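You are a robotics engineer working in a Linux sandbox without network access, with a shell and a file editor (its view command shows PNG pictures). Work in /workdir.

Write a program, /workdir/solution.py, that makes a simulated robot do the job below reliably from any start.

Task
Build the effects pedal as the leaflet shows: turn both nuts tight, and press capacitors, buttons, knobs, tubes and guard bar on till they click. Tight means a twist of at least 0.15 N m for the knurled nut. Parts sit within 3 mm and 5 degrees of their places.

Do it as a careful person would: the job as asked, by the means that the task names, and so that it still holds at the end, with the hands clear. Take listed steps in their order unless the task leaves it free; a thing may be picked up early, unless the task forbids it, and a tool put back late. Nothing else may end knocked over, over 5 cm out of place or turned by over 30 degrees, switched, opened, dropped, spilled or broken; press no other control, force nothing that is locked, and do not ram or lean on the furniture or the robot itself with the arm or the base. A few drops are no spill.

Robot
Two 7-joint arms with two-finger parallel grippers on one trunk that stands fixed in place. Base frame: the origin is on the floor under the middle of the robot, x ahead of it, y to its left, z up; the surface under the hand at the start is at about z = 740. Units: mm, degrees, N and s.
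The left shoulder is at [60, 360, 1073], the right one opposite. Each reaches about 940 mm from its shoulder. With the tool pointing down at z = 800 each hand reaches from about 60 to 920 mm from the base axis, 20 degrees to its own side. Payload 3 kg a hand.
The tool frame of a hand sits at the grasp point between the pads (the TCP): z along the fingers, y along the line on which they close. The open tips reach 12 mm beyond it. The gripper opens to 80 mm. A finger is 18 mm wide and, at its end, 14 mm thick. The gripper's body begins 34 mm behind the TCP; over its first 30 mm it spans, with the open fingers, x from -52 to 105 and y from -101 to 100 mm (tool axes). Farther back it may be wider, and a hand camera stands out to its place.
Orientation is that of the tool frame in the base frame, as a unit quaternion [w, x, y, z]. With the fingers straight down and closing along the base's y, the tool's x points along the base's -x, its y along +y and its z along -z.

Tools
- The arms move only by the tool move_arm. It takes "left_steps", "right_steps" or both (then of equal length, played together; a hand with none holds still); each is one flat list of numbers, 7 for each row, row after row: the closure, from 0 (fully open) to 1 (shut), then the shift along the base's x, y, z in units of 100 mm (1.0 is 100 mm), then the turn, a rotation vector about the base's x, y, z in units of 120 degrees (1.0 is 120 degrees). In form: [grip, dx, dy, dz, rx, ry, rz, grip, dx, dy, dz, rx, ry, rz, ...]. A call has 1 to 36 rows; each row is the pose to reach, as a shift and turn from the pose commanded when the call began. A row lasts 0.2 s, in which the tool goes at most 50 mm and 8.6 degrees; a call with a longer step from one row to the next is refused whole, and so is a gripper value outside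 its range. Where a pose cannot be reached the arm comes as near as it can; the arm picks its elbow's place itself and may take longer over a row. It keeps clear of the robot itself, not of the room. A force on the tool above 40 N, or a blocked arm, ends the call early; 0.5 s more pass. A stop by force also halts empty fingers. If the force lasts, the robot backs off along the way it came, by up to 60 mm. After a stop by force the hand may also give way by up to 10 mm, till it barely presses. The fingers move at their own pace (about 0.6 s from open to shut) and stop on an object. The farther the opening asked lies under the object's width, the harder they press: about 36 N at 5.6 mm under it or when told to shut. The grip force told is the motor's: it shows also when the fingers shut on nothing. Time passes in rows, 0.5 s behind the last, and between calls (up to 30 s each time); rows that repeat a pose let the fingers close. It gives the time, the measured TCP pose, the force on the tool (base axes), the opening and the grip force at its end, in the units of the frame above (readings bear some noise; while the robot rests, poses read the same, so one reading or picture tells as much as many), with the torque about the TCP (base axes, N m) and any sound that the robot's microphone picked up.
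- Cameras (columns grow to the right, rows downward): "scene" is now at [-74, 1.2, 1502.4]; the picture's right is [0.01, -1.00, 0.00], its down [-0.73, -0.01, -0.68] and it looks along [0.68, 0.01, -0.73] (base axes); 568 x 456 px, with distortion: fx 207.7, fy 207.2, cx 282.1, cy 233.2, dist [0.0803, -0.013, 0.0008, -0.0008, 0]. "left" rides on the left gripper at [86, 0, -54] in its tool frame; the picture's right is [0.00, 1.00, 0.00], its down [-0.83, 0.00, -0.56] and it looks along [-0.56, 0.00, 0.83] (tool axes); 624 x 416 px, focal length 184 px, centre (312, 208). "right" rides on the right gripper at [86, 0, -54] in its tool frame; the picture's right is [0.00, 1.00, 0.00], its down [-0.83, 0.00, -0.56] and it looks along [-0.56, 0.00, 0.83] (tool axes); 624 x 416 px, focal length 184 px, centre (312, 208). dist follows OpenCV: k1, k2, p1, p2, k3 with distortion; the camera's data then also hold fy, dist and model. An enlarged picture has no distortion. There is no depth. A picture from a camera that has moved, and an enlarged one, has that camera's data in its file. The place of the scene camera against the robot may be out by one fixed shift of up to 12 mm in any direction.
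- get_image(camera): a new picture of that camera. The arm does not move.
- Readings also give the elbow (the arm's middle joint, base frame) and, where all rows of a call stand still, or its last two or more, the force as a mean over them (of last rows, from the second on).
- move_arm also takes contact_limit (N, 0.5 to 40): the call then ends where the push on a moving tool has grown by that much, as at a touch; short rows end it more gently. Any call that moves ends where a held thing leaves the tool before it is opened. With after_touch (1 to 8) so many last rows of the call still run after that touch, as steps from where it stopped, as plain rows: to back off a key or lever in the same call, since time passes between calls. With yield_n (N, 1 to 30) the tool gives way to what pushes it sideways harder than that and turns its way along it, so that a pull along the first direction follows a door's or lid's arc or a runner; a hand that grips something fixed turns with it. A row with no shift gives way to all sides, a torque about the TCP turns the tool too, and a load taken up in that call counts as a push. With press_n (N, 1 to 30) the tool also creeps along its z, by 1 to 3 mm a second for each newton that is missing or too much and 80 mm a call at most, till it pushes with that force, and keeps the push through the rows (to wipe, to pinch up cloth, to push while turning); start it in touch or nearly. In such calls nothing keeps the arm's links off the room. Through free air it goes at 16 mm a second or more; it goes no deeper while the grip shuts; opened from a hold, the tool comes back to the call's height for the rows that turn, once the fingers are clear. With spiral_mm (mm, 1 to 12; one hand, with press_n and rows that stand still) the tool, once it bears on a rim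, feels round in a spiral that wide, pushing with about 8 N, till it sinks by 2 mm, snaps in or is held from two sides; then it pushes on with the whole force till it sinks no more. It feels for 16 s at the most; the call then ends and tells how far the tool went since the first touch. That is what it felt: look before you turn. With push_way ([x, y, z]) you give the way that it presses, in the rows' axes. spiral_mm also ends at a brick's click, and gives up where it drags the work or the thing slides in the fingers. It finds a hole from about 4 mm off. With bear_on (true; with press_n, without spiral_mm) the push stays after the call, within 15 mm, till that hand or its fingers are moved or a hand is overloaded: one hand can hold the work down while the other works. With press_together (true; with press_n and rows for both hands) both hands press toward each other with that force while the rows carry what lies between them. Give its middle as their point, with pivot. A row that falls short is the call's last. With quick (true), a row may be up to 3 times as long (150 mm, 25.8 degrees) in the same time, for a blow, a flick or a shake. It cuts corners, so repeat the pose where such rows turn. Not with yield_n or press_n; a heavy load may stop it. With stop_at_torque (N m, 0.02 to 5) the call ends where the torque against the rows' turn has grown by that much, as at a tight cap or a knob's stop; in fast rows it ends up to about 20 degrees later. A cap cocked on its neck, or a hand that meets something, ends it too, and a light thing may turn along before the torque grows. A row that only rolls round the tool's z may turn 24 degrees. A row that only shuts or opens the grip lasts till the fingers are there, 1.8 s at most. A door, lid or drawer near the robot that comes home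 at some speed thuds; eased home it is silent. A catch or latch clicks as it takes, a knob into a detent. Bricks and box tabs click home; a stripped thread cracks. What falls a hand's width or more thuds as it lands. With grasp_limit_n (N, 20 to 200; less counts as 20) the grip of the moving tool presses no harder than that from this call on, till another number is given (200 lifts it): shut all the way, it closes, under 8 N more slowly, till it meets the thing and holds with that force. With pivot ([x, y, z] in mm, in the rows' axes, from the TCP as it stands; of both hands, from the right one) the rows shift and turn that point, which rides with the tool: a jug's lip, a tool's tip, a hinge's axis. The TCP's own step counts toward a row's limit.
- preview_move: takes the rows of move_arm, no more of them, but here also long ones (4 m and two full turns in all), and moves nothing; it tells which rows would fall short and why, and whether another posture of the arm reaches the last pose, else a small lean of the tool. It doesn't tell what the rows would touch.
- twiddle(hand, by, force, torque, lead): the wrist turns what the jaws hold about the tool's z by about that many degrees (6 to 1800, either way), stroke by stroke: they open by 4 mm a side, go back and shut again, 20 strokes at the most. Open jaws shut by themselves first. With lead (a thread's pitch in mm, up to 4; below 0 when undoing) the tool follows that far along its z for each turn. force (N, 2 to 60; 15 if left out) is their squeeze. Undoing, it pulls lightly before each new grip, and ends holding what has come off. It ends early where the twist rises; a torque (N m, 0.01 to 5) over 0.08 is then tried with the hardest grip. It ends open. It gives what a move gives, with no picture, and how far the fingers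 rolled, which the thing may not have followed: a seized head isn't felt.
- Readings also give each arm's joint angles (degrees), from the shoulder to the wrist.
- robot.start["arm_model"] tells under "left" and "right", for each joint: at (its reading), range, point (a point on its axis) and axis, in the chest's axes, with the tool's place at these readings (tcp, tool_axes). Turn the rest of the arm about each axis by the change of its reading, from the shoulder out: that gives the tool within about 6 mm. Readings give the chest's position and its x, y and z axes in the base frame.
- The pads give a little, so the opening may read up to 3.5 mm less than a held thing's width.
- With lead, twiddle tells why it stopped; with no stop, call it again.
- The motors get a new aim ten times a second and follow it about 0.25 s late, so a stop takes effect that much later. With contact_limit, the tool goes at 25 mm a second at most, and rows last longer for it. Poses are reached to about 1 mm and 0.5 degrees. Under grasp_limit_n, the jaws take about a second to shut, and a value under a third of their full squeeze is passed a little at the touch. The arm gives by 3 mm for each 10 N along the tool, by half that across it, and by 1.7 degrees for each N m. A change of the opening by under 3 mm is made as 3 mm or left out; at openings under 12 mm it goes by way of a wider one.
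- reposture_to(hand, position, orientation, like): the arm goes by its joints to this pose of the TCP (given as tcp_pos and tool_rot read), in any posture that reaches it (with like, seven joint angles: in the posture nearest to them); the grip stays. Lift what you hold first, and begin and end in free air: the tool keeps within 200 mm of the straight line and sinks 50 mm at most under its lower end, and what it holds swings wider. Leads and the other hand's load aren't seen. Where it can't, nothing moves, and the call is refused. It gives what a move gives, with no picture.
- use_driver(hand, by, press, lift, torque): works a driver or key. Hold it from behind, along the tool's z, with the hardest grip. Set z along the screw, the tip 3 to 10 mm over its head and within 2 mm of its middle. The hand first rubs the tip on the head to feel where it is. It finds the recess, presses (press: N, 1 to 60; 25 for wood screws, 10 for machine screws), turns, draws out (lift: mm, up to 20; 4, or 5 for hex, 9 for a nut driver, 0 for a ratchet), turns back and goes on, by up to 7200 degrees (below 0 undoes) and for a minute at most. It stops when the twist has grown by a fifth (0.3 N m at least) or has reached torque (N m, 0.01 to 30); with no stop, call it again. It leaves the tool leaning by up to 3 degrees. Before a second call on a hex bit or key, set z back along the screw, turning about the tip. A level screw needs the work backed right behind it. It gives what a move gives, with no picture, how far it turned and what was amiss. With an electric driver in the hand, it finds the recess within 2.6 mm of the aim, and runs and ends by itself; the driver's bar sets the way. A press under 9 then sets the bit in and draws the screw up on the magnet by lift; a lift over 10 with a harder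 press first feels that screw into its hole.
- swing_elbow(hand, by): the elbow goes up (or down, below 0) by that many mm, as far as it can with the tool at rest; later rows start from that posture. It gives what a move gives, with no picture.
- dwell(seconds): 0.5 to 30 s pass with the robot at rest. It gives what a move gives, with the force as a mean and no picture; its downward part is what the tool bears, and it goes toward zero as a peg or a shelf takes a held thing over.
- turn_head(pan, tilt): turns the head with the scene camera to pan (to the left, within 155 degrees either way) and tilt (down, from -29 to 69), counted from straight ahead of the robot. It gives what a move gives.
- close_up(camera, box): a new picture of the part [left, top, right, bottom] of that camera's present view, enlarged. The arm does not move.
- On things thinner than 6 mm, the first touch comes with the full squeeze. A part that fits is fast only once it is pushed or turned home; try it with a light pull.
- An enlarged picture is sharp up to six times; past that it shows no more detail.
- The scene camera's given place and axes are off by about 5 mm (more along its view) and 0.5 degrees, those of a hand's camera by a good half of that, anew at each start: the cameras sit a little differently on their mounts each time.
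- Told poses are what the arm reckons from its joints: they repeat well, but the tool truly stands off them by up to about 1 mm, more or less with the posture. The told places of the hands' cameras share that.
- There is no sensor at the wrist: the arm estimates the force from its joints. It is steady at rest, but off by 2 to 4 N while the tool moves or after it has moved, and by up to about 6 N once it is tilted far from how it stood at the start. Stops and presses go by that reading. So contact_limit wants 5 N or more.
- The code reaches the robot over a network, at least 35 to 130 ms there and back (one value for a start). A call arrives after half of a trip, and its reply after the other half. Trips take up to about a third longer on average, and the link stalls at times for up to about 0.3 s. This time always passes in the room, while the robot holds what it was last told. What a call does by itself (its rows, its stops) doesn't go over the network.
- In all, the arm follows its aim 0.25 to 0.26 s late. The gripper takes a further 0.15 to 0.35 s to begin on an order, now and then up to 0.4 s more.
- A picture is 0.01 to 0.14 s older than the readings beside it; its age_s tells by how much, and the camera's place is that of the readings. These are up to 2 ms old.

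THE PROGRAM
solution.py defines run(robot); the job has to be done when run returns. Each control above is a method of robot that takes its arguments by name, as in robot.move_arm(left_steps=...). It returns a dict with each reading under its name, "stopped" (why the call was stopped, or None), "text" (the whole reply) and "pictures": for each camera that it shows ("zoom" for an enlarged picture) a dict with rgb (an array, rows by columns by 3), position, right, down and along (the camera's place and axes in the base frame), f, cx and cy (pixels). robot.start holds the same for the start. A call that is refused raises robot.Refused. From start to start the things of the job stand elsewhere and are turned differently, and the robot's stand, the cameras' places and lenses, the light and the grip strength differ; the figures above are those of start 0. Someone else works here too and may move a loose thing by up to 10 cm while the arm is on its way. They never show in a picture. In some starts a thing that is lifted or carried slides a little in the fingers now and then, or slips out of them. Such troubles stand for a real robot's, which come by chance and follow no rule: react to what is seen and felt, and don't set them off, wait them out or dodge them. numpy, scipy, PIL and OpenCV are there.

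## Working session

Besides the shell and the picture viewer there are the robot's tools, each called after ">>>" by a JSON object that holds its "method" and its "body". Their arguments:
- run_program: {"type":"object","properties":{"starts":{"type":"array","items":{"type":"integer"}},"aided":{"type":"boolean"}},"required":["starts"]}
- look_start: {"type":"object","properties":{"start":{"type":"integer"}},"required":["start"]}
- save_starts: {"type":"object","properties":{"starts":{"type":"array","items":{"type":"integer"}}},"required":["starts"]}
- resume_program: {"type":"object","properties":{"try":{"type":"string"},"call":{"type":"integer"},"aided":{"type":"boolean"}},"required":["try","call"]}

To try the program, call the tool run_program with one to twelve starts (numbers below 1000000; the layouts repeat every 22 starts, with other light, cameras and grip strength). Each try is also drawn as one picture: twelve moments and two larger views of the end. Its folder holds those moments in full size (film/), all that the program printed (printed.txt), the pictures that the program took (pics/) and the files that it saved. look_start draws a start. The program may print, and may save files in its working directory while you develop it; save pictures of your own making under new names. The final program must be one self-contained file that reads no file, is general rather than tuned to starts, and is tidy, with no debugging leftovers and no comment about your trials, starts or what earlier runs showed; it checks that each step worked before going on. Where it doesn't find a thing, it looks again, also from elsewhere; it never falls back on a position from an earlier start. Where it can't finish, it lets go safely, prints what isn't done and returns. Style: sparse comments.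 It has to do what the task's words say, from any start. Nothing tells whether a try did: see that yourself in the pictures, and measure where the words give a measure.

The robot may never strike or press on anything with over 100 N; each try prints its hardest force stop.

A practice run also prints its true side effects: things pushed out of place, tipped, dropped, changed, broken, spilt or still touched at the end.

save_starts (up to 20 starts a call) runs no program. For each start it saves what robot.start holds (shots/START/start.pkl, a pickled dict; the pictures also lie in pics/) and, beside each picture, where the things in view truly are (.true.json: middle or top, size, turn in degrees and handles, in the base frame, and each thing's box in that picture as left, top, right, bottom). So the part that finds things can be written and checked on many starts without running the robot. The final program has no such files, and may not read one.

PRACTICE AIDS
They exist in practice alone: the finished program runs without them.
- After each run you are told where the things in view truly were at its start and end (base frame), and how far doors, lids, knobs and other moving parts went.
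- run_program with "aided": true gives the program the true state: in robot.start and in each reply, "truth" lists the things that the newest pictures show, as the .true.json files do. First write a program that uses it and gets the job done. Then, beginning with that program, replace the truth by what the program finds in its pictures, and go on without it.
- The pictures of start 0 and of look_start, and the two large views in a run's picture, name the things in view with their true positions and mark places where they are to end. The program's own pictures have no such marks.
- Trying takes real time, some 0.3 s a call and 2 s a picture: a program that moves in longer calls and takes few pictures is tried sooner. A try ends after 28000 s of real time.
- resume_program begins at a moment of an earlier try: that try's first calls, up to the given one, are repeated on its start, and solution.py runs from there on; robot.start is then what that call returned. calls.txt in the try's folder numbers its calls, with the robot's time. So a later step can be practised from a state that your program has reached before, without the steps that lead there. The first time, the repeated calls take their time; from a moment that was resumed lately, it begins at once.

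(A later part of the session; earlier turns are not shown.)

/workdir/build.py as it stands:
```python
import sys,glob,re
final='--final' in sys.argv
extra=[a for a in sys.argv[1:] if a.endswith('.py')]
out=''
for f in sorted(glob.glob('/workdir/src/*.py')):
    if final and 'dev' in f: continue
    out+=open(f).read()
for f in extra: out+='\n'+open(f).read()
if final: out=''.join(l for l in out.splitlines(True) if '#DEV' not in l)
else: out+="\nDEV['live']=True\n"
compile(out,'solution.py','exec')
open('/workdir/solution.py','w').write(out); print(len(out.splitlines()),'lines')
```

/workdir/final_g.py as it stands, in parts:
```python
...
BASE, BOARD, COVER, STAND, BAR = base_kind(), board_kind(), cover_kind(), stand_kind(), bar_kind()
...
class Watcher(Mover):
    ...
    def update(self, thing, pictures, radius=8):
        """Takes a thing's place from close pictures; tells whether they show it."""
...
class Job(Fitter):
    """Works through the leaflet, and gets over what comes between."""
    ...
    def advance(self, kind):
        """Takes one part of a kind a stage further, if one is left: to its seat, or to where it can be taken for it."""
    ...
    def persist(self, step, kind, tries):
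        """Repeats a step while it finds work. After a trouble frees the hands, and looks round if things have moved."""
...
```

>>> {"method": "run_program", "body": {"starts": [164,166,167,168,169,170,171,172,173,174,175]}}

```text
start 164: the program ran to its end; ended at 1529 s after 907 calls; force stops 0; side effects: none; picture: runs/047_start164/film.png
truly, at the start (base frame, mm): circuit board middle [606.0, 185.0, 770.0], turned -63.0 degrees; transformer middle [756.0, 224.0, 761.0], turned -105.0 degrees; pedal cover middle [822.0, 339.0, 772.0], turned -176.0 degrees; blue capacitor middle [658.0, 90.0, 756.0], turned -4.0 degrees; blue capacitor middle [892.0, -90.0, 756.0], turned -31.0 degrees; knurled nut middle [729.0, -54.0, 754.0], turned 161.0 degrees; knurled nut middle [567.0, 51.0, 754.0], turned 19.0 degrees; foot button middle [627.0, -41.0, 756.0], turned 35.0 degrees; foot button middle [622.0, 72.0, 756.0], turned -178.0 degrees; cream knob middle [863.0, 155.0, 757.0], turned 161.0 degrees; yellow knob middle [809.0, -102.0, 757.0], turned 172.0 degrees; teal knob middle [546.0, -109.0, 749.0], turned -75.0 degrees; amplifier tube middle [580.0, -22.0, 759.0], turned 110.0 degrees; amplifier tube middle [659.0, -150.0, 759.0], turned -170.0 degrees; guard bar middle [840.0, -140.0, 783.0], turned -90.0 degrees; pedal base middle [755.0, 90.0, 783.0], turned -90.0 degrees
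truly, at the end (base frame, mm): circuit board middle [781.0, 90.0, 787.0], turned -89.0 degrees; transformer middle [721.0, 88.0, 772.0], turned -89.0 degrees; pedal cover middle [755.0, 90.0, 778.0], turned -89.0 degrees; blue capacitor middle [795.0, 144.0, 779.0], turned -108.0 degrees; blue capacitor middle [796.0, 38.0, 779.0], turned -63.0 degrees; knurled nut middle [719.0, 37.0, 802.0], turned 144.0 degrees; knurled nut middle [718.0, 141.0, 802.0], turned 16.0 degrees; foot button middle [718.0, 141.0, 816.0], turned 51.0 degrees; foot button middle [719.0, 37.0, 816.0], turned 138.0 degrees; cream knob middle [762.0, 134.0, 807.0], turned -63.0 degrees; yellow knob middle [762.0, 90.0, 807.0], turned 156.0 degrees; teal knob middle [763.0, 46.0, 807.0], turned -97.0 degrees; amplifier tube middle [795.0, 115.0, 811.0], turned -163.0 degrees; amplifier tube middle [796.0, 67.0, 811.0], turned 93.0 degrees; guard bar middle [795.0, 91.0, 827.0], turned -89.0 degrees
The pedal is built.

start 166: the program ran to its end; ended at 1634 s after 989 calls; force stops 0; side effects: none; picture: runs/047_start166/film.png
truly, at the start (base frame, mm): circuit board middle [625.0, 224.0, 770.0], turned -173.0 degrees; transformer middle [621.0, -67.0, 761.0], turned -3.0 degrees; pedal cover middle [790.0, 235.0, 772.0], turned -90.0 degrees; blue capacitor middle [870.0, -260.0, 756.0], turned -6.0 degrees; blue capacitor middle [662.0, -117.0, 756.0], turned -92.0 degrees; knurled nut middle [605.0, 114.0, 754.0], turned -94.0 degrees; knurled nut middle [753.0, -265.0, 754.0], turned 62.0 degrees; foot button middle [821.0, 108.0, 756.0], turned 156.0 degrees; foot button middle [807.0, -211.0, 756.0], turned -161.0 degrees; cream knob middle [668.0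, -169.0, 757.0], turned -12.0 degrees; yellow knob middle [597.0, -260.0, 757.0], turned -91.0 degrees; teal knob middle [685.0, 119.0, 757.0], turned 11.0 degrees; amplifier tube middle [812.0, -136.0, 759.0], turned 143.0 degrees; amplifier tube middle [589.0, -221.0, 759.0], turned 21.0 degrees; guard bar middle [840.0, -240.0, 783.0], turned -90.0 degrees; pedal base middle [755.0, -10.0, 783.0], turned -90.0 degrees
truly, at the end (base frame, mm): circuit board middle [782.0, -10.0, 787.0], turned -91.0 degrees; transformer middle [722.0, -10.0, 772.0], turned 89.0 degrees; pedal cover middle [756.0, -10.0, 778.0], turned -91.0 degrees; blue capacitor middle [797.0, 43.0, 779.0], turned -175.0 degrees; blue capacitor middle [795.0, -63.0, 779.0], turned 126.0 degrees; knurled nut middle [721.0, 43.0, 802.0], turned -120.0 degrees; knurled nut middle [719.0, -61.0, 802.0], turned 76.0 degrees; foot button middle [721.0, 43.0, 816.0], turned 171.0 degrees; foot button middle [719.0, -61.0, 816.0], turned 108.0 degrees; cream knob middle [764.0, 34.0, 807.0], turned -39.0 degrees; yellow knob middle [763.0, -10.0, 807.0], turned -107.0 degrees; teal knob middle [763.0, -54.0, 807.0], turned 40.0 degrees; amplifier tube middle [796.0, -34.0, 811.0], turned 77.0 degrees; amplifier tube middle [796.0, 14.0, 811.0], turned 90.0 degrees; guard bar middle [796.0, -10.0, 827.0], turned -91.0 degrees
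Setback: the capacitor slipped out of the right hand.
Setback: the left arm did not get to its place.
The pedal is built.

start 167: the program ran to its end; ended at 1508 s after 867 calls; force stops 0; side effects: none; picture: runs/047_start167/film.png
truly, at the start (base frame, mm): circuit board middle [654.0, 142.0, 770.0], turned -170.0 degrees; transformer middle [681.0, -207.0, 761.0], turned -1.0 degrees; pedal cover middle [786.0, 276.0, 772.0], turned 170.0 degrees; blue capacitor middle [753.0, 108.0, 756.0], turned 93.0 degrees; blue capacitor middle [588.0, -96.0, 756.0], turned -33.0 degrees; knurled nut middle [876.0, -299.0, 754.0], turned 174.0 degrees; knurled nut middle [888.0, -135.0, 754.0], turned -127.0 degrees; foot button middle [569.0, -3.0, 756.0], turned -128.0 degrees; foot button middle [756.0, -235.0, 756.0], turned 153.0 degrees; cream knob middle [551.0, -160.0, 749.0], turned 86.0 degrees; yellow knob middle [711.0, -257.0, 757.0], turned -146.0 degrees; teal knob middle [645.0, -128.0, 757.0], turned -164.0 degrees; amplifier tube middle [785.0, -124.0, 759.0], turned -136.0 degrees; amplifier tube middle [862.0, -57.0, 759.0], turned -58.0 degrees; guard bar middle [840.0, -240.0, 783.0], turned -90.0 degrees; pedal base middle [755.0, -10.0, 783.0], turned -90.0 degrees
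truly, at the end (base frame, mm): circuit board middle [782.0, -9.0, 787.0], turned -91.0 degrees; transformer middle [723.0, -8.0, 772.0], turned 89.0 degrees; pedal cover middle [757.0, -8.0, 778.0], turned -91.0 degrees; blue capacitor middle [796.0, -62.0, 779.0], turned 108.0 degrees; blue capacitor middle [797.0, 44.0, 779.0], turned -124.0 degrees; knurled nut middle [721.0, 44.0, 802.0], turned -162.0 degrees; knurled nut middle [720.0, -60.0, 802.0], turned -86.0 degrees; foot button middle [720.0, -60.0, 816.0], turned -128.0 degrees; foot button middle [721.0, 44.0, 816.0], turned -164.0 degrees; cream knob middle [764.0, 35.0, 807.0], turned 27.0 degrees; yellow knob middle [763.0, -9.0, 807.0], turned -131.0 degrees; teal knob middle [763.0, -53.0, 807.0], turned -119.0 degrees; amplifier tube middle [797.0, 15.0, 811.0], turned 76.0 degrees; amplifier tube middle [796.0, -33.0, 811.0], turned 76.0 degrees; guard bar middle [797.0, -9.0, 827.0], turned -91.0 degrees
Setback: the nut slipped out of the right hand.
The pedal is built.

start 168: the program ran to its end; ended at 1311 s after 755 calls; force stops 0; side effects: none; picture: runs/047_start168/film.png
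truly, at the start (base frame, mm): circuit board middle [500.0, 235.0, 778.0], turned -90.0 degrees; transformer middle [426.0, 60.0, 761.0], turned 135.0 degrees; pedal cover middle [640.0, 235.0, 772.0], turned -90.0 degrees; blue capacitor middle [557.0, 128.0, 756.0], turned 40.0 degrees; blue capacitor middle [639.0, -190.0, 756.0], turned 91.0 degrees; knurled nut middle [457.0, 120.0, 754.0], turned -40.0 degrees; knurled nut middle [704.0, -94.0, 754.0], turned 100.0 degrees; foot button middle [428.0, -43.0, 756.0], turned 3.0 degrees; foot button middle [703.0, -8.0, 756.0], turned -161.0 degrees; cream knob middle [731.0, -226.0, 757.0], turned 178.0 degrees; yellow knob middle [416.0, -233.0, 757.0], turned -129.0 degrees; teal knob middle [732.0, 129.0, 757.0], turned -60.0 degrees; amplifier tube middle [591.0, -241.0, 759.0], turned 3.0 degrees; amplifier tube middle [498.0, -247.0, 759.0], turned 88.0 degrees; guard bar middle [690.0, -240.0, 783.0], turned -90.0 degrees; pedal base middle [605.0, -10.0, 783.0], turned -90.0 degrees
truly, at the end (base frame, mm): circuit board middle [632.0, -12.0, 787.0], turned -91.0 degrees; transformer middle [572.0, -12.0, 772.0], turned 89.0 degrees; pedal cover middle [606.0, -12.0, 778.0], turned -90.0 degrees; blue capacitor middle [647.0, 40.0, 779.0], turned 48.0 degrees; blue capacitor middle [646.0, -66.0, 779.0], turned -46.0 degrees; knurled nut middle [570.0, -63.0, 802.0], turned -74.0 degrees; knurled nut middle [570.0, 41.0, 802.0], turned 51.0 degrees; foot button middle [570.0, -63.0, 816.0], turned -12.0 degrees; foot button middle [570.0, 41.0, 816.0], turned -56.0 degrees; cream knob middle [614.0, 32.0, 807.0], turned -126.0 degrees; yellow knob middle [613.0, -12.0, 807.0], turned -115.0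 degrees; teal knob middle [613.0, -56.0, 807.0], turned -46.0 degrees; amplifier tube middle [646.0, -37.0, 811.0], turned -43.0 degrees; amplifier tube middle [646.0, 11.0, 811.0], turned -164.0 degrees; guard bar middle [646.0, -12.0, 827.0], turned -90.0 degrees; teal t-shirt middle [879.0, 482.0, 783.0], its own corners (two of the hem, then the upper outer ends) [[971.0, 492.0, 743.0], [868.0, 467.0, 743.0], [962.0, 594.0, 755.0], [947.0, 423.0, 741.0]], the middle of its top edge [769.0, 514.0, 745.0], 12% lying open
The pedal is built.

start 169: the program ran to its end; ended at 1374 s after 791 calls; force stops 0; side effects: none; picture: runs/047_start169/film.png
truly, at the start (base frame, mm): circuit board middle [564.0, 164.0, 776.0], turned 88.0 degrees; transformer middle [584.0, -156.0, 761.0], turned 165.0 degrees; pedal cover middle [744.0, 260.0, 772.0], turned 83.0 degrees; blue capacitor middle [504.0, -268.0, 747.0], turned -79.0 degrees; blue capacitor middle [825.0, -261.0, 756.0], turned -128.0 degrees; knurled nut middle [645.0, 117.0, 754.0], turned 54.0 degrees; knurled nut middle [545.0, -275.0, 754.0], turned 69.0 degrees; foot button middle [617.0, 9.0, 756.0], turned -103.0 degrees; foot button middle [600.0, -204.0, 756.0], turned -81.0 degrees; cream knob middle [574.0, -32.0, 757.0], turned 130.0 degrees; yellow knob middle [609.0, -292.0, 757.0], turned -113.0 degrees; teal knob middle [516.0, -77.0, 757.0], turned 137.0 degrees; amplifier tube middle [523.0, 39.0, 759.0], turned 158.0 degrees; amplifier tube middle [563.0, -78.0, 759.0], turned -129.0 degrees; guard bar middle [790.0, -240.0, 783.0], turned -90.0 degrees; pedal base middle [705.0, -10.0, 783.0], turned -90.0 degrees
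truly, at the end (base frame, mm): circuit board middle [727.0, -11.0, 787.0], turned -94.0 degrees; transformer middle [667.0, -6.0, 772.0], turned -94.0 degrees; pedal cover middle [702.0, -9.0, 778.0], turned -94.0 degrees; blue capacitor middle [737.0, -65.0, 779.0], turned 37.0 degrees; blue capacitor middle [745.0, 41.0, 779.0], turned -136.0 degrees; knurled nut middle [669.0, 46.0, 802.0], turned 11.0 degrees; knurled nut middle [661.0, -58.0, 802.0], turned 116.0 degrees; foot button middle [661.0, -58.0, 816.0], turned 178.0 degrees; foot button middle [669.0, 46.0, 816.0], turned -67.0 degrees; cream knob middle [712.0, 34.0, 807.0], turned 141.0 degrees; yellow knob middle [708.0, -10.0, 807.0], turned -72.0 degrees; teal knob middle [705.0, -54.0, 807.0], turned 103.0 degrees; amplifier tube middle [743.0, 12.0, 811.0], turned -167.0 degrees; amplifier tube middle [740.0, -36.0, 811.0], turned -46.0 degrees; guard bar middle [741.0, -12.0, 827.0], turned -94.0 degrees
Setback: the button is not where it was seen.
Setback: the guard bar slipped out of the right hand.
The pedal is built.

start 170: the program ran to its end; ended at 1431 s after 814 calls; force stops 0; side effects: none; picture: runs/047_start170/film.png
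truly, at the start (base frame, mm): circuit board middle [600.0, 285.0, 778.0], turned -90.0 degrees; transformer middle [566.0, 164.0, 761.0], turned 81.0 degrees; pedal cover middle [744.0, 319.0, 772.0], turned 139.0 degrees; blue capacitor middle [839.0, -88.0, 756.0], turned 39.0 degrees; blue capacitor middle [814.0, -33.0, 756.0], turned -148.0 degrees; knurled nut middle [582.0, -148.0, 754.0], turned -102.0 degrees; knurled nut middle [517.0, 115.0, 754.0], turned 79.0 degrees; foot button middle [598.0, -60.0, 756.0], turned 147.0 degrees; foot button middle [822.0, 37.0, 756.0], turned 65.0 degrees; cream knob middle [530.0, -191.0, 757.0], turned 8.0 degrees; yellow knob middle [749.0, -165.0, 757.0], turned -84.0 degrees; teal knob middle [694.0, -148.0, 757.0], turned -180.0 degrees; amplifier tube middle [518.0, -129.0, 759.0], turned -29.0 degrees; amplifier tube middle [590.0, -13.0, 759.0], turned -127.0 degrees; guard bar middle [790.0, -190.0, 783.0], turned -90.0 degrees; pedal base middle [705.0, 40.0, 783.0], turned -90.0 degrees
truly, at the end (base frame, mm): circuit board middle [732.0, 38.0, 787.0], turned -91.0 degrees; transformer middle [672.0, 38.0, 772.0], turned 89.0 degrees; pedal cover middle [706.0, 39.0, 778.0], turned -91.0 degrees; blue capacitor middle [745.0, -16.0, 779.0], turned -19.0 degrees; blue capacitor middle [746.0, 90.0, 779.0], turned -132.0 degrees; knurled nut middle [669.0, -13.0, 802.0], turned -104.0 degrees; knurled nut middle [670.0, 91.0, 802.0], turned 58.0 degrees; foot button middle [669.0, -13.0, 816.0], turned 147.0 degrees; foot button middle [670.0, 91.0, 816.0], turned 5.0 degrees; cream knob middle [713.0, 82.0, 807.0], turned 22.0 degrees; yellow knob middle [713.0, 38.0, 807.0], turned -116.0 degrees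; teal knob middle [712.0, -6.0, 807.0], turned 158.0 degrees; amplifier tube middle [745.0, 13.0, 811.0], turned -45.0 degrees; amplifier tube middle [746.0, 61.0, 811.0], turned -163.0 degrees; guard bar middle [746.0, 38.0, 827.0], turned -91.0 degrees
Setback: the cream knob seems to have moved.
Setback: the cream knob seems to have moved.
The pedal is built.

start 171: the program ran to its end; ended at 1262 s after 719 calls; force stops 0; side effects: none; picture: runs/047_start171/film.png
truly, at the start (base frame, mm): circuit board middle [560.0, 268.0, 776.0], turned -34.0 degrees; transformer middle [607.0, 49.0, 761.0], turned 121.0 degrees; pedal cover middle [750.0, 271.0, 772.0], turned 43.0 degrees; blue capacitor middle [527.0, 158.0, 756.0], turned -24.0 degrees; blue capacitor middle [594.0, -191.0, 756.0], turned -89.0 degrees; knurled nut middle [508.0, -103.0, 751.0], turned 173.0 degrees; knurled nut middle [819.0, -84.0, 754.0], turned -105.0 degrees; foot button middle [797.0, -32.0, 756.0], turned 155.0 degrees; foot button middle [685.0, -125.0, 756.0], turned 92.0 degrees; cream knob middle [738.0, -109.0, 757.0], turned 172.0 degrees; yellow knob middle [547.0, -7.0, 757.0], turned -73.0 degrees; teal knob middle [521.0, -161.0, 757.0], turned -53.0 degrees; amplifier tube middle [596.0, -67.0, 759.0], turned 151.0 degrees; amplifier tube middle [714.0, -180.0, 759.0], turned 90.0 degrees; guard bar middle [790.0, -190.0, 783.0], turned -90.0 degrees; pedal base middle [705.0, 40.0, 783.0], turned -90.0 degrees
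truly, at the end (base frame, mm): circuit board middle [733.0, 41.0, 787.0], turned -90.0 degrees; transformer middle [672.0, 41.0, 772.0], turned -90.0 degrees; pedal cover middle [707.0, 41.0, 778.0], turned -90.0 degrees; blue capacitor middle [747.0, -12.0, 779.0], turned 107.0 degrees; blue capacitor middle [747.0, 94.0, 779.0], turned -108.0 degrees; knurled nut middle [671.0, -11.0, 802.0], turned 67.0 degrees; knurled nut middle [670.0, 93.0, 802.0], turned -115.0 degrees; foot button middle [671.0, -11.0, 816.0], turned -175.0 degrees; foot button middle [670.0, 93.0, 816.0], turned 108.0 degrees; cream knob middle [714.0, 85.0, 807.0], turned 95.0 degrees; yellow knob middle [714.0, 41.0, 807.0], turned -73.0 degrees; teal knob middle [714.0, -3.0, 807.0], turned -98.0 degrees; amplifier tube middle [747.0, 65.0, 811.0], turned -163.0 degrees; amplifier tube middle [747.0, 17.0, 811.0], turned 137.0 degrees; guard bar middle [747.0, 41.0, 827.0], turned -90.0 degrees
Setback: the capacitor slipped out of the left hand.
The pedal is built.

start 172: the program ran to its end; ended at 1394 s after 777 calls; force stops 0; side effects: none; picture: runs/047_start172/film.png
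truly, at the start (base frame, mm): circuit board middle [655.0, 117.0, 770.0], turned 4.0 degrees; transformer middle [552.0, 262.0, 757.0], turned 80.0 degrees; pedal cover middle [833.0, 261.0, 772.0], turned 97.0 degrees; blue capacitor middle [547.0, -179.0, 747.0], turned 165.0 degrees; blue capacitor middle [619.0, -165.0, 756.0], turned 80.0 degrees; knurled nut middle [577.0, -267.0, 754.0], turned -92.0 degrees; knurled nut middle [775.0, -124.0, 754.0], turned 26.0 degrees; foot button middle [793.0, -220.0, 756.0], turned -166.0 degrees; foot button middle [696.0, -188.0, 756.0], turned 77.0 degrees; cream knob middle [764.0, -180.0, 757.0], turned 167.0 degrees; yellow knob middle [791.0, -280.0, 757.0], turned -94.0 degrees; teal knob middle [843.0, -149.0, 757.0], turned -120.0 degrees; amplifier tube middle [623.0, -38.0, 759.0], turned 168.0 degrees; amplifier tube middle [600.0, -92.0, 759.0], turned 167.0 degrees; guard bar middle [840.0, -240.0, 783.0], turned -90.0 degrees; pedal base middle [755.0, -10.0, 783.0], turned -90.0 degrees
truly, at the end (base frame, mm): circuit board middle [783.0, -10.0, 787.0], turned -91.0 degrees; transformer middle [723.0, -9.0, 772.0], turned 89.0 degrees; pedal cover middle [757.0, -10.0, 778.0], turned -91.0 degrees; blue capacitor middle [796.0, -63.0, 779.0], turned -175.0 degrees; blue capacitor middle [798.0, 43.0, 779.0], turned -135.0 degrees; knurled nut middle [720.0, -61.0, 802.0], turned -101.0 degrees; knurled nut middle [721.0, 43.0, 802.0], turned -21.0 degrees; foot button middle [721.0, 43.0, 816.0], turned 178.0 degrees; foot button middle [720.0, -61.0, 816.0], turned 90.0 degrees; cream knob middle [765.0, 34.0, 807.0], turned 166.0 degrees; yellow knob middle [764.0, -10.0, 807.0], turned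 -110.0 degrees; teal knob middle [763.0, -54.0, 807.0], turned -151.0 degrees; amplifier tube middle [797.0, -34.0, 811.0], turned 75.0 degrees; amplifier tube middle [797.0, 14.0, 811.0], turned 90.0 degrees; guard bar middle [797.0, -11.0, 827.0], turned -91.0 degrees
Setback: the button is not where it was seen.
The pedal is built.

start 173: the program ran to its end; ended at 1412 s after 818 calls; force stops 0; side effects: none; picture: runs/047_start173/film.png
truly, at the start (base frame, mm): circuit board middle [539.0, 346.0, 774.0], turned -118.0 degrees; transformer middle [522.0, -175.0, 761.0], turned 69.0 degrees; pedal cover middle [744.0, 312.0, 772.0], turned -14.0 degrees; blue capacitor middle [831.0, 155.0, 756.0], turned -58.0 degrees; blue capacitor middle [585.0, 211.0, 756.0], turned -62.0 degrees; knurled nut middle [666.0, -57.0, 754.0], turned -108.0 degrees; knurled nut middle [809.0, 95.0, 754.0], turned -157.0 degrees; foot button middle [516.0, 38.0, 756.0], turned 35.0 degrees; foot button middle [833.0, -1.0, 756.0], turned -57.0 degrees; cream knob middle [833.0, -80.0, 757.0], turned 119.0 degrees; yellow knob middle [614.0, -133.0, 757.0], turned 105.0 degrees; teal knob middle [831.0, -155.0, 757.0], turned 4.0 degrees; amplifier tube middle [565.0, -3.0, 759.0], turned -154.0 degrees; amplifier tube middle [662.0, -121.0, 759.0], turned 51.0 degrees; guard bar middle [790.0, -140.0, 783.0], turned -90.0 degrees; pedal base middle [705.0, 90.0, 783.0], turned -90.0 degrees
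truly, at the end (base frame, mm): circuit board middle [733.0, 89.0, 787.0], turned -91.0 degrees; transformer middle [674.0, 90.0, 772.0], turned 89.0 degrees; pedal cover middle [708.0, 89.0, 778.0], turned -91.0 degrees; blue capacitor middle [748.0, 141.0, 779.0], turned -132.0 degrees; blue capacitor middle [747.0, 35.0, 779.0], turned 131.0 degrees; knurled nut middle [672.0, 142.0, 802.0], turned -113.0 degrees; knurled nut middle [670.0, 38.0, 802.0], turned -89.0 degrees; foot button middle [670.0, 38.0, 816.0], turned 19.0 degrees; foot button middle [672.0, 142.0, 816.0], turned 2.0 degrees; cream knob middle [715.0, 133.0, 807.0], turned 133.0 degrees; yellow knob middle [714.0, 89.0, 807.0], turned 119.0 degrees; teal knob middle [714.0, 45.0, 807.0], turned 108.0 degrees; amplifier tube middle [748.0, 112.0, 811.0], turned -164.0 degrees; amplifier tube middle [747.0, 64.0, 811.0], turned -120.0 degrees; guard bar middle [748.0, 88.0, 827.0], turned -91.0 degrees
Setback: the tube is not where it was seen.
The pedal is built.

start 174: the program ran to its end; ended at 1372 s after 803 calls; force stops 0; side effects: none; picture: runs/047_start174/film.png
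truly, at the start (base frame, mm): circuit board middle [528.0, 350.0, 777.0], turned 139.0 degrees; transformer middle [758.0, 223.0, 761.0], turned -165.0 degrees; pedal cover middle [690.0, 335.0, 772.0], turned -90.0 degrees; blue capacitor middle [781.0, -133.0, 756.0], turned -28.0 degrees; blue capacitor middle [689.0, -27.0, 756.0], turned 10.0 degrees; knurled nut middle [488.0, -78.0, 754.0], turned -40.0 degrees; knurled nut middle [785.0, -10.0, 754.0], turned 6.0 degrees; foot button middle [580.0, 199.0, 756.0], turned 72.0 degrees; foot button middle [513.0, -123.0, 756.0], turned 89.0 degrees; cream knob middle [784.0, -199.0, 757.0], turned 66.0 degrees; yellow knob middle [522.0, 23.0, 757.0], turned -74.0 degrees; teal knob middle [560.0, 37.0, 757.0], turned 104.0 degrees; amplifier tube middle [636.0, -45.0, 759.0], turned 98.0 degrees; amplifier tube middle [487.0, 67.0, 759.0], turned -164.0 degrees; guard bar middle [740.0, -140.0, 783.0], turned -90.0 degrees; pedal base middle [655.0, 90.0, 783.0], turned -90.0 degrees
truly, at the end (base frame, mm): circuit board middle [688.0, 84.0, 787.0], turned -99.0 degrees; transformer middle [627.0, 93.0, 772.0], turned -99.0 degrees; pedal cover middle [662.0, 88.0, 778.0], turned -99.0 degrees; blue capacitor middle [694.0, 29.0, 779.0], turned 101.0 degrees; blue capacitor middle [709.0, 134.0, 779.0], turned -97.0 degrees; knurled nut middle [618.0, 42.0, 802.0], turned -67.0 degrees; knurled nut middle [634.0, 145.0, 802.0], turned 77.0 degrees; foot button middle [634.0, 145.0, 816.0], turned 63.0 degrees; foot button middle [618.0, 42.0, 816.0], turned 96.0 degrees; cream knob middle [675.0, 130.0, 807.0], turned -79.0 degrees; yellow knob middle [669.0, 87.0, 807.0], turned -113.0 degrees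; teal knob middle [662.0, 43.0, 807.0], turned 171.0 degrees; amplifier tube middle [698.0, 58.0, 811.0], turned -54.0 degrees; amplifier tube middle [705.0, 105.0, 811.0], turned -174.0 degrees; guard bar middle [701.0, 82.0, 827.0], turned -99.0 degrees; teal t-shirt middle [929.0, 582.0, 783.0], its own corners (two of the hem, then the upper outer ends) [[1021.0, 592.0, 743.0], [918.0, 567.0, 743.0], [1012.0, 694.0, 755.0], [997.0, 523.0, 741.0]], the middle of its top edge [819.0, 614.0, 745.0], 12% lying open
Setback: the cover is not where it was seen.
Setback: the cover slipped out of the left hand.
The pedal is built.

start 175: the program ran to its end; ended at 1189 s after 653 calls; force stops 0; side effects: none; picture: runs/047_start175/film.png
truly, at the start (base frame, mm): circuit board middle [543.0, 202.0, 776.0], turned 48.0 degrees; transformer middle [773.0, 59.0, 761.0], turned 50.0 degrees; pedal cover middle [690.0, 185.0, 772.0], turned -90.0 degrees; blue capacitor middle [751.0, -199.0, 756.0], turned 99.0 degrees; blue capacitor middle [767.0, -344.0, 756.0], turned -6.0 degrees; knurled nut middle [468.0, -330.0, 754.0], turned 130.0 degrees; knurled nut middle [478.0, -200.0, 754.0], turned -143.0 degrees; foot button middle [588.0, 68.0, 756.0], turned 66.0 degrees; foot button middle [626.0, -189.0, 756.0], turned -1.0 degrees; cream knob middle [668.0, -232.0, 757.0], turned 8.0 degrees; yellow knob middle [552.0, -156.0, 757.0], turned 147.0 degrees; teal knob middle [711.0, -165.0, 757.0], turned -60.0 degrees; amplifier tube middle [580.0, -296.0, 759.0], turned 58.0 degrees; amplifier tube middle [632.0, -229.0, 759.0], turned 52.0 degrees; guard bar middle [740.0, -290.0, 783.0], turned -90.0 degrees; pedal base middle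 [655.0, -60.0, 783.0], turned -90.0 degrees
truly, at the end (base frame, mm): circuit board middle [685.0, -58.0, 787.0], turned -92.0 degrees; transformer middle [624.0, -57.0, 772.0], turned 88.0 degrees; pedal cover middle [658.0, -57.0, 778.0], turned -92.0 degrees; blue capacitor middle [700.0, -6.0, 779.0], turned -110.0 degrees; blue capacitor middle [697.0, -112.0, 779.0], turned 129.0 degrees; knurled nut middle [624.0, -5.0, 802.0], turned 139.0 degrees; knurled nut middle [620.0, -109.0, 802.0], turned -146.0 degrees; foot button middle [624.0, -5.0, 816.0], turned 66.0 degrees; foot button middle [620.0, -109.0, 816.0], turned 14.0 degrees; cream knob middle [667.0, -14.0, 807.0], turned 7.0 degrees; yellow knob middle [666.0, -58.0, 807.0], turned 146.0 degrees; teal knob middle [664.0, -102.0, 807.0], turned -62.0 degrees; amplifier tube middle [698.0, -83.0, 811.0], turned 136.0 degrees; amplifier tube middle [699.0, -35.0, 811.0], turned -163.0 degrees; guard bar middle [698.0, -59.0, 827.0], turned -92.0 degrees; blue plug middle [921.0, -548.0, 746.0], turned 90.0 degrees
The pedal is built.
```

View /workdir/runs/047_start174/film.png

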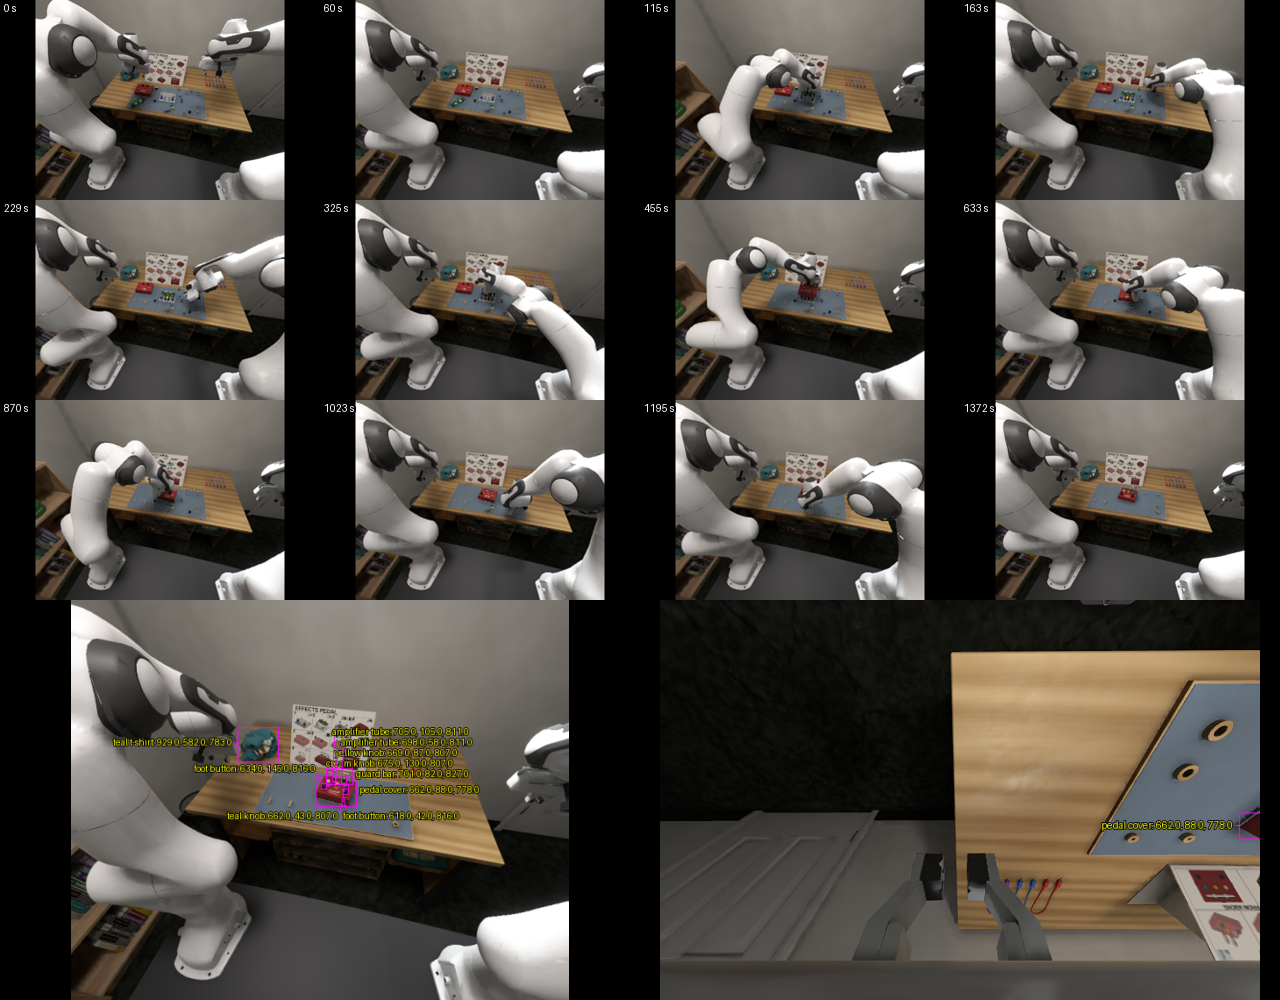

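```bash
cd /workdir; grep -n -A14 "^load 18" runs/046_start165/log.txt | cut -c1-120; cat > dev/x_res2.py <<'E'

class Wrapped:
    def __init__(s, robot):
        s._r = robot
        s.start = dict(robot.start)
        s.start.setdefault('arm_model', {'left': {'point': [[60.0, 360.0, 0.0]]}, 'right': {'point': [[60.0, -360.0, 0.0]]}})
        s.start['pictures'] = {}
        for h in ('left', 'right'):
            r = robot.get_image(camera=h)
            s.start['pictures'][h] = r['pictures'][h]
            s.start.update({k: v for k, v in r.items() if k != 'pictures'})
    def __getattr__(s, k): return getattr(s._r, k)
def work(self):
    self.persist(self.set_up, None, 3)
    self.persist(lambda: self.advance(BOARD), BOARD, 5)
Job.work = work
_run = run
def run(robot): _run(Wrapped(robot))
E
python build.py dev/x_res2.py && python -c "import solution"; sed -n 40,62p runs/046_start165/calls.txt
```

```text
35:load 18 circuit board 0.85 0.84 [ 0.6  0.1  0.1 -0.1  0.3  0.1] 
36-  .43 move l [635.3, -200.5, 814.4] F [-0.3, 3.3, -1.0] w 69.4 j [13, 66, 38, 77, -6, 24, -58] 
37-  .44 move l [634.8, -201.6, 811.1] F [-1.0, 3.1, -0.7] w 69.4 j [13, 66, 38, 76, -6, 24, -59] 
38-  .45 move l [635.1, -201.0, 808.9] F [-0.4, 3.0, -0.6] w 69.4 j [13, 66, 38, 76, -6, 24, -58] 
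39-  .46 move l [634.3, -201.0, 796.3] F [-0.7, 4.4, 0.6] w 69.4 j [14, 68, 38, 76, -6, 23, -59] {'contact_limit': 7}
40-  .47 move l [634.5, -201.0, 796.4] F [-1.6, 4.9, 1.3] w 78.4 j [14, 68, 38, 75, -6, 23, -59] 
41-  .48 move l [634.7, -200.5, 838.4] F [0.8, 2.9, -1.5] w 78.4 j [12, 63, 39, 78, -6, 25, -58] 
42-  .49 move l [691.4, -21.3, 886.8] F [0.0, 2.7, -1.2] w 78.4 j [17, 47, 18, 77, -16, 57, -40] 
43-pedal [19] 0.93 1.0 [-0.3  0.4 -0.2  0.   0.   0. ] z -0.19
44-stock guard 0.58 [ 789. -289.  792.]
45-  .51 move l [640.4, 109.1, 1059.0] F [-0.3, 1.1, 0.3] w 78.4 j [16, 15, 8, 100, -2, 64, 24] 
46-  .56 move l [549.6, 560.4, 969.9] F [0.1, 0.6, -0.9] w 78.4 j [-9, 4, -12, 129, 1, 46, -23] 
47-  .57 move r [640.2, -229.5, 1059.9] F [0.0, 1.1, 2.2] w 80.0 j [4, 8, 9, 109, -1, 62, 14] 
48-stock guard 1.00 [ 789. -289.  792.] circu 0.83 [ 636. -214.  779.] trans 0.79 [500. -64. 760.] cover 0.97 [743. 209.
49-  .62 move r [620.5, -229.3, 883.6] F [-3.9, 0.2, 1.8] w 80.0 j [0, 20, 13, 121, -7, 38, -42] 
2689 lines
40 86.4 s move_arm
41 92.0 s move_arm
42 92.1 s close_up
43 93.3 s move_arm
44 94.2 s move_arm
45 95.2 s move_arm
46 96.9 s move_arm
47 98.5 s move_arm
48 100.2 s move_arm
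49 102.5 s move_arm
50 102.5 s close_up
51 105.8 s move_arm
52 105.9 s close_up
53 105.9 s close_up
54 106.0 s close_up
55 106.0 s close_up
56 109.5 s move_arm
57 112.0 s move_arm
58 112.1 s close_up
59 112.2 s close_up
60 112.2 s close_up
61 112.3 s close_up
62 135.5 s move_arm
```

>>> {"method": "resume_program", "body": {"try": "046_start165", "call": 57}}

```text
start 165: the program ran to its end; ended at 283 s after 101 calls; force stops 0; side effects: none; picture: runs/048_start165/film.png
truly, at the start (base frame, mm): circuit board middle [593.0, 115.0, 777.0], turned 98.0 degrees; transformer middle [501.0, -65.0, 758.0], turned 110.0 degrees; pedal cover middle [742.0, 209.0, 772.0], turned 22.0 degrees; blue capacitor middle [581.0, -152.0, 756.0], turned 104.0 degrees; blue capacitor middle [503.0, -318.0, 747.0], turned -178.0 degrees; knurled nut middle [576.0, -289.0, 754.0], turned 35.0 degrees; knurled nut middle [530.0, -270.0, 754.0], turned 18.0 degrees; foot button middle [803.0, 85.0, 756.0], turned 13.0 degrees; foot button middle [543.0, -166.0, 756.0], turned -67.0 degrees; cream knob middle [811.0, -197.0, 757.0], turned -118.0 degrees; yellow knob middle [753.0, -317.0, 757.0], turned -133.0 degrees; teal knob middle [609.0, -7.0, 757.0], turned -118.0 degrees; amplifier tube middle [744.0, -206.0, 759.0], turned 25.0 degrees; amplifier tube middle [602.0, -61.0, 759.0], turned -66.0 degrees; guard bar middle [790.0, -290.0, 783.0], turned -90.0 degrees; pedal base middle [705.0, -60.0, 783.0], turned -90.0 degrees
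truly, at the end (base frame, mm): circuit board middle [732.0, -60.0, 787.0], turned -90.0 degrees; transformer middle [501.0, -65.0, 758.0], turned 109.0 degrees; pedal cover middle [742.0, 209.0, 772.0], turned 22.0 degrees; blue capacitor middle [581.0, -152.0, 756.0], turned 104.0 degrees; blue capacitor middle [503.0, -318.0, 747.0], turned -178.0 degrees; knurled nut middle [576.0, -289.0, 754.0], turned 35.0 degrees; knurled nut middle [530.0, -270.0, 754.0], turned 18.0 degrees; foot button middle [803.0, 85.0, 756.0], turned 13.0 degrees; foot button middle [543.0, -166.0, 756.0], turned -67.0 degrees; cream knob middle [811.0, -197.0, 757.0], turned -118.0 degrees; yellow knob middle [753.0, -317.0, 757.0], turned -133.0 degrees; teal knob middle [609.0, -7.0, 757.0], turned -118.0 degrees; amplifier tube middle [744.0, -206.0, 759.0], turned 25.0 degrees; amplifier tube middle [602.0, -61.0, 759.0], turned -66.0 degrees; guard bar middle [790.0, -290.0, 783.0], turned -90.0 degrees
Not done: transformer, capacitor, capacitor, cover, nut, nut, button, button, cream knob, yellow knob, teal knob, tube, tube, guard bar
```

```bash
cd /workdir; cp final_g.py solution.py; d=$(ls -d runs/048* | tail -1); grep "^CARRY\|^see \|^DONE\|^load\|SLID\|BUG\|^pick\|TROUBLE" $d/log.txt | cut -c1-150 | head -30
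```

```text
see circuit board [32] 0.85 [ 633.7 -214.1  778.3] [-1.3 -1.4  0.3 -1.1  0.3 -0. ] tilt 95.06 
see circuit board [32, 33] 0.68 [ 633.8 -213.9  778.1] [ 0.1  0.2 -0.2 -0.1 -0.2 -0.1] tilt 95.12 
CARRY circuit board ('right', 7.3, 78, 40) to [575.1  65.2 763. ]
see circuit board [34] 0.42 [ 634.  -213.1  778.4] [ 0.1  0.8  0.3 -0.4  0.2 -0.1] tilt 95.54 
pick circuit board right short 0.13 [-0.2 -0.1 -0.1  0.  -0.5 -0.2]
load 35 circuit board 0.56 0.87 [ 0.3 -0.  -0.5 -0.3  0.2  0.2] 
see circuit board [36] 0.83 [574.1  63.6 750.5] [-0.7 -1.2 -3.2  0.1  0.2 -0.3] tilt 0.24 
see circuit board [37] 0.82 [574.6  63.7 751. ] [ 0.6  0.1  0.6 -0.1 -0.1  0.1] tilt 0.12 
pick circuit board right short -0.13 [ 0.2  0.9  0.1 -0.   0.3  0.1]
load 39 circuit board 0.85 0.72 [-0.2 -0.1 -0.  -0.1 -1.   0.1] 
load 40 circuit board 0.86 0.72 [-0.   0.   0.1 -0.   0.2  0. ] 
DONE circuit board  t 276.4
```

```bash
cd /workdir; cmp solution.py runs/047_start175/solution.py && echo identical; python -c "import solution; print(solution.run)"; grep -n "open(\|pickle\|imwrite\|DEV\|truth\|trial\|start [0-9]\|TODO" solution.py; grep -n "^import\|^from\|print(" solution.py; grep -n "#" solution.py | cut -c1-140; head -12 solution.py
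```

```text
identical
<function run at 0x7f8b954c85e0>
2:from collections import Counter
3:from copy import copy
4:from functools import cache, cached_property
6:import cv2
7:import numpy as np
8:from scipy.spatial.transform import Rotation
2565:                print(f"Setback: {trouble}.")
2591:        print(f"Stopped: {reason}.")
2594:    print("Not done: " + ", ".join(missing) if missing else "The pedal is built.")
171:# ---------------------------------------------------------------- pictures and edge models
173:# How the colour inside an edge differs from that outside it; ANY takes every contrast.
448:# ---------------------------------------------------------------- the arms
691:# ---------------------------------------------------------------- the parts
692:# Pedal frame: x from the switches toward the tubes, z up from the underside of the base.
899:# ---------------------------------------------------------------- finding things
1315:# ---------------------------------------------------------------- grasps and plans
1655:# ---------------------------------------------------------------- getting about
1794:# ---------------------------------------------------------------- keeping track
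1796:# Places for the hands to look from: ahead of the pedal, to its side, above it, and their yaw.
2071:# ---------------------------------------------------------------- handling parts
2217:# ---------------------------------------------------------------- fitting parts
2220:ON_FLATS = 21.9  # the opening under which the pads lie on a nut's flats
2296:            if seat.kind is BAR:  # it rolls at each touch, and only the rim tells how low it hangs
2452:# ---------------------------------------------------------------- the job
"""Builds the effects pedal: finds the parts with the hand cameras, and fits them in the leaflet's order."""
from collections import Counter
from copy import copy
from functools import cache, cached_property

import cv2
import numpy as np
from scipy.spatial.transform import Rotation

X, Y, Z = np.eye(3)
```

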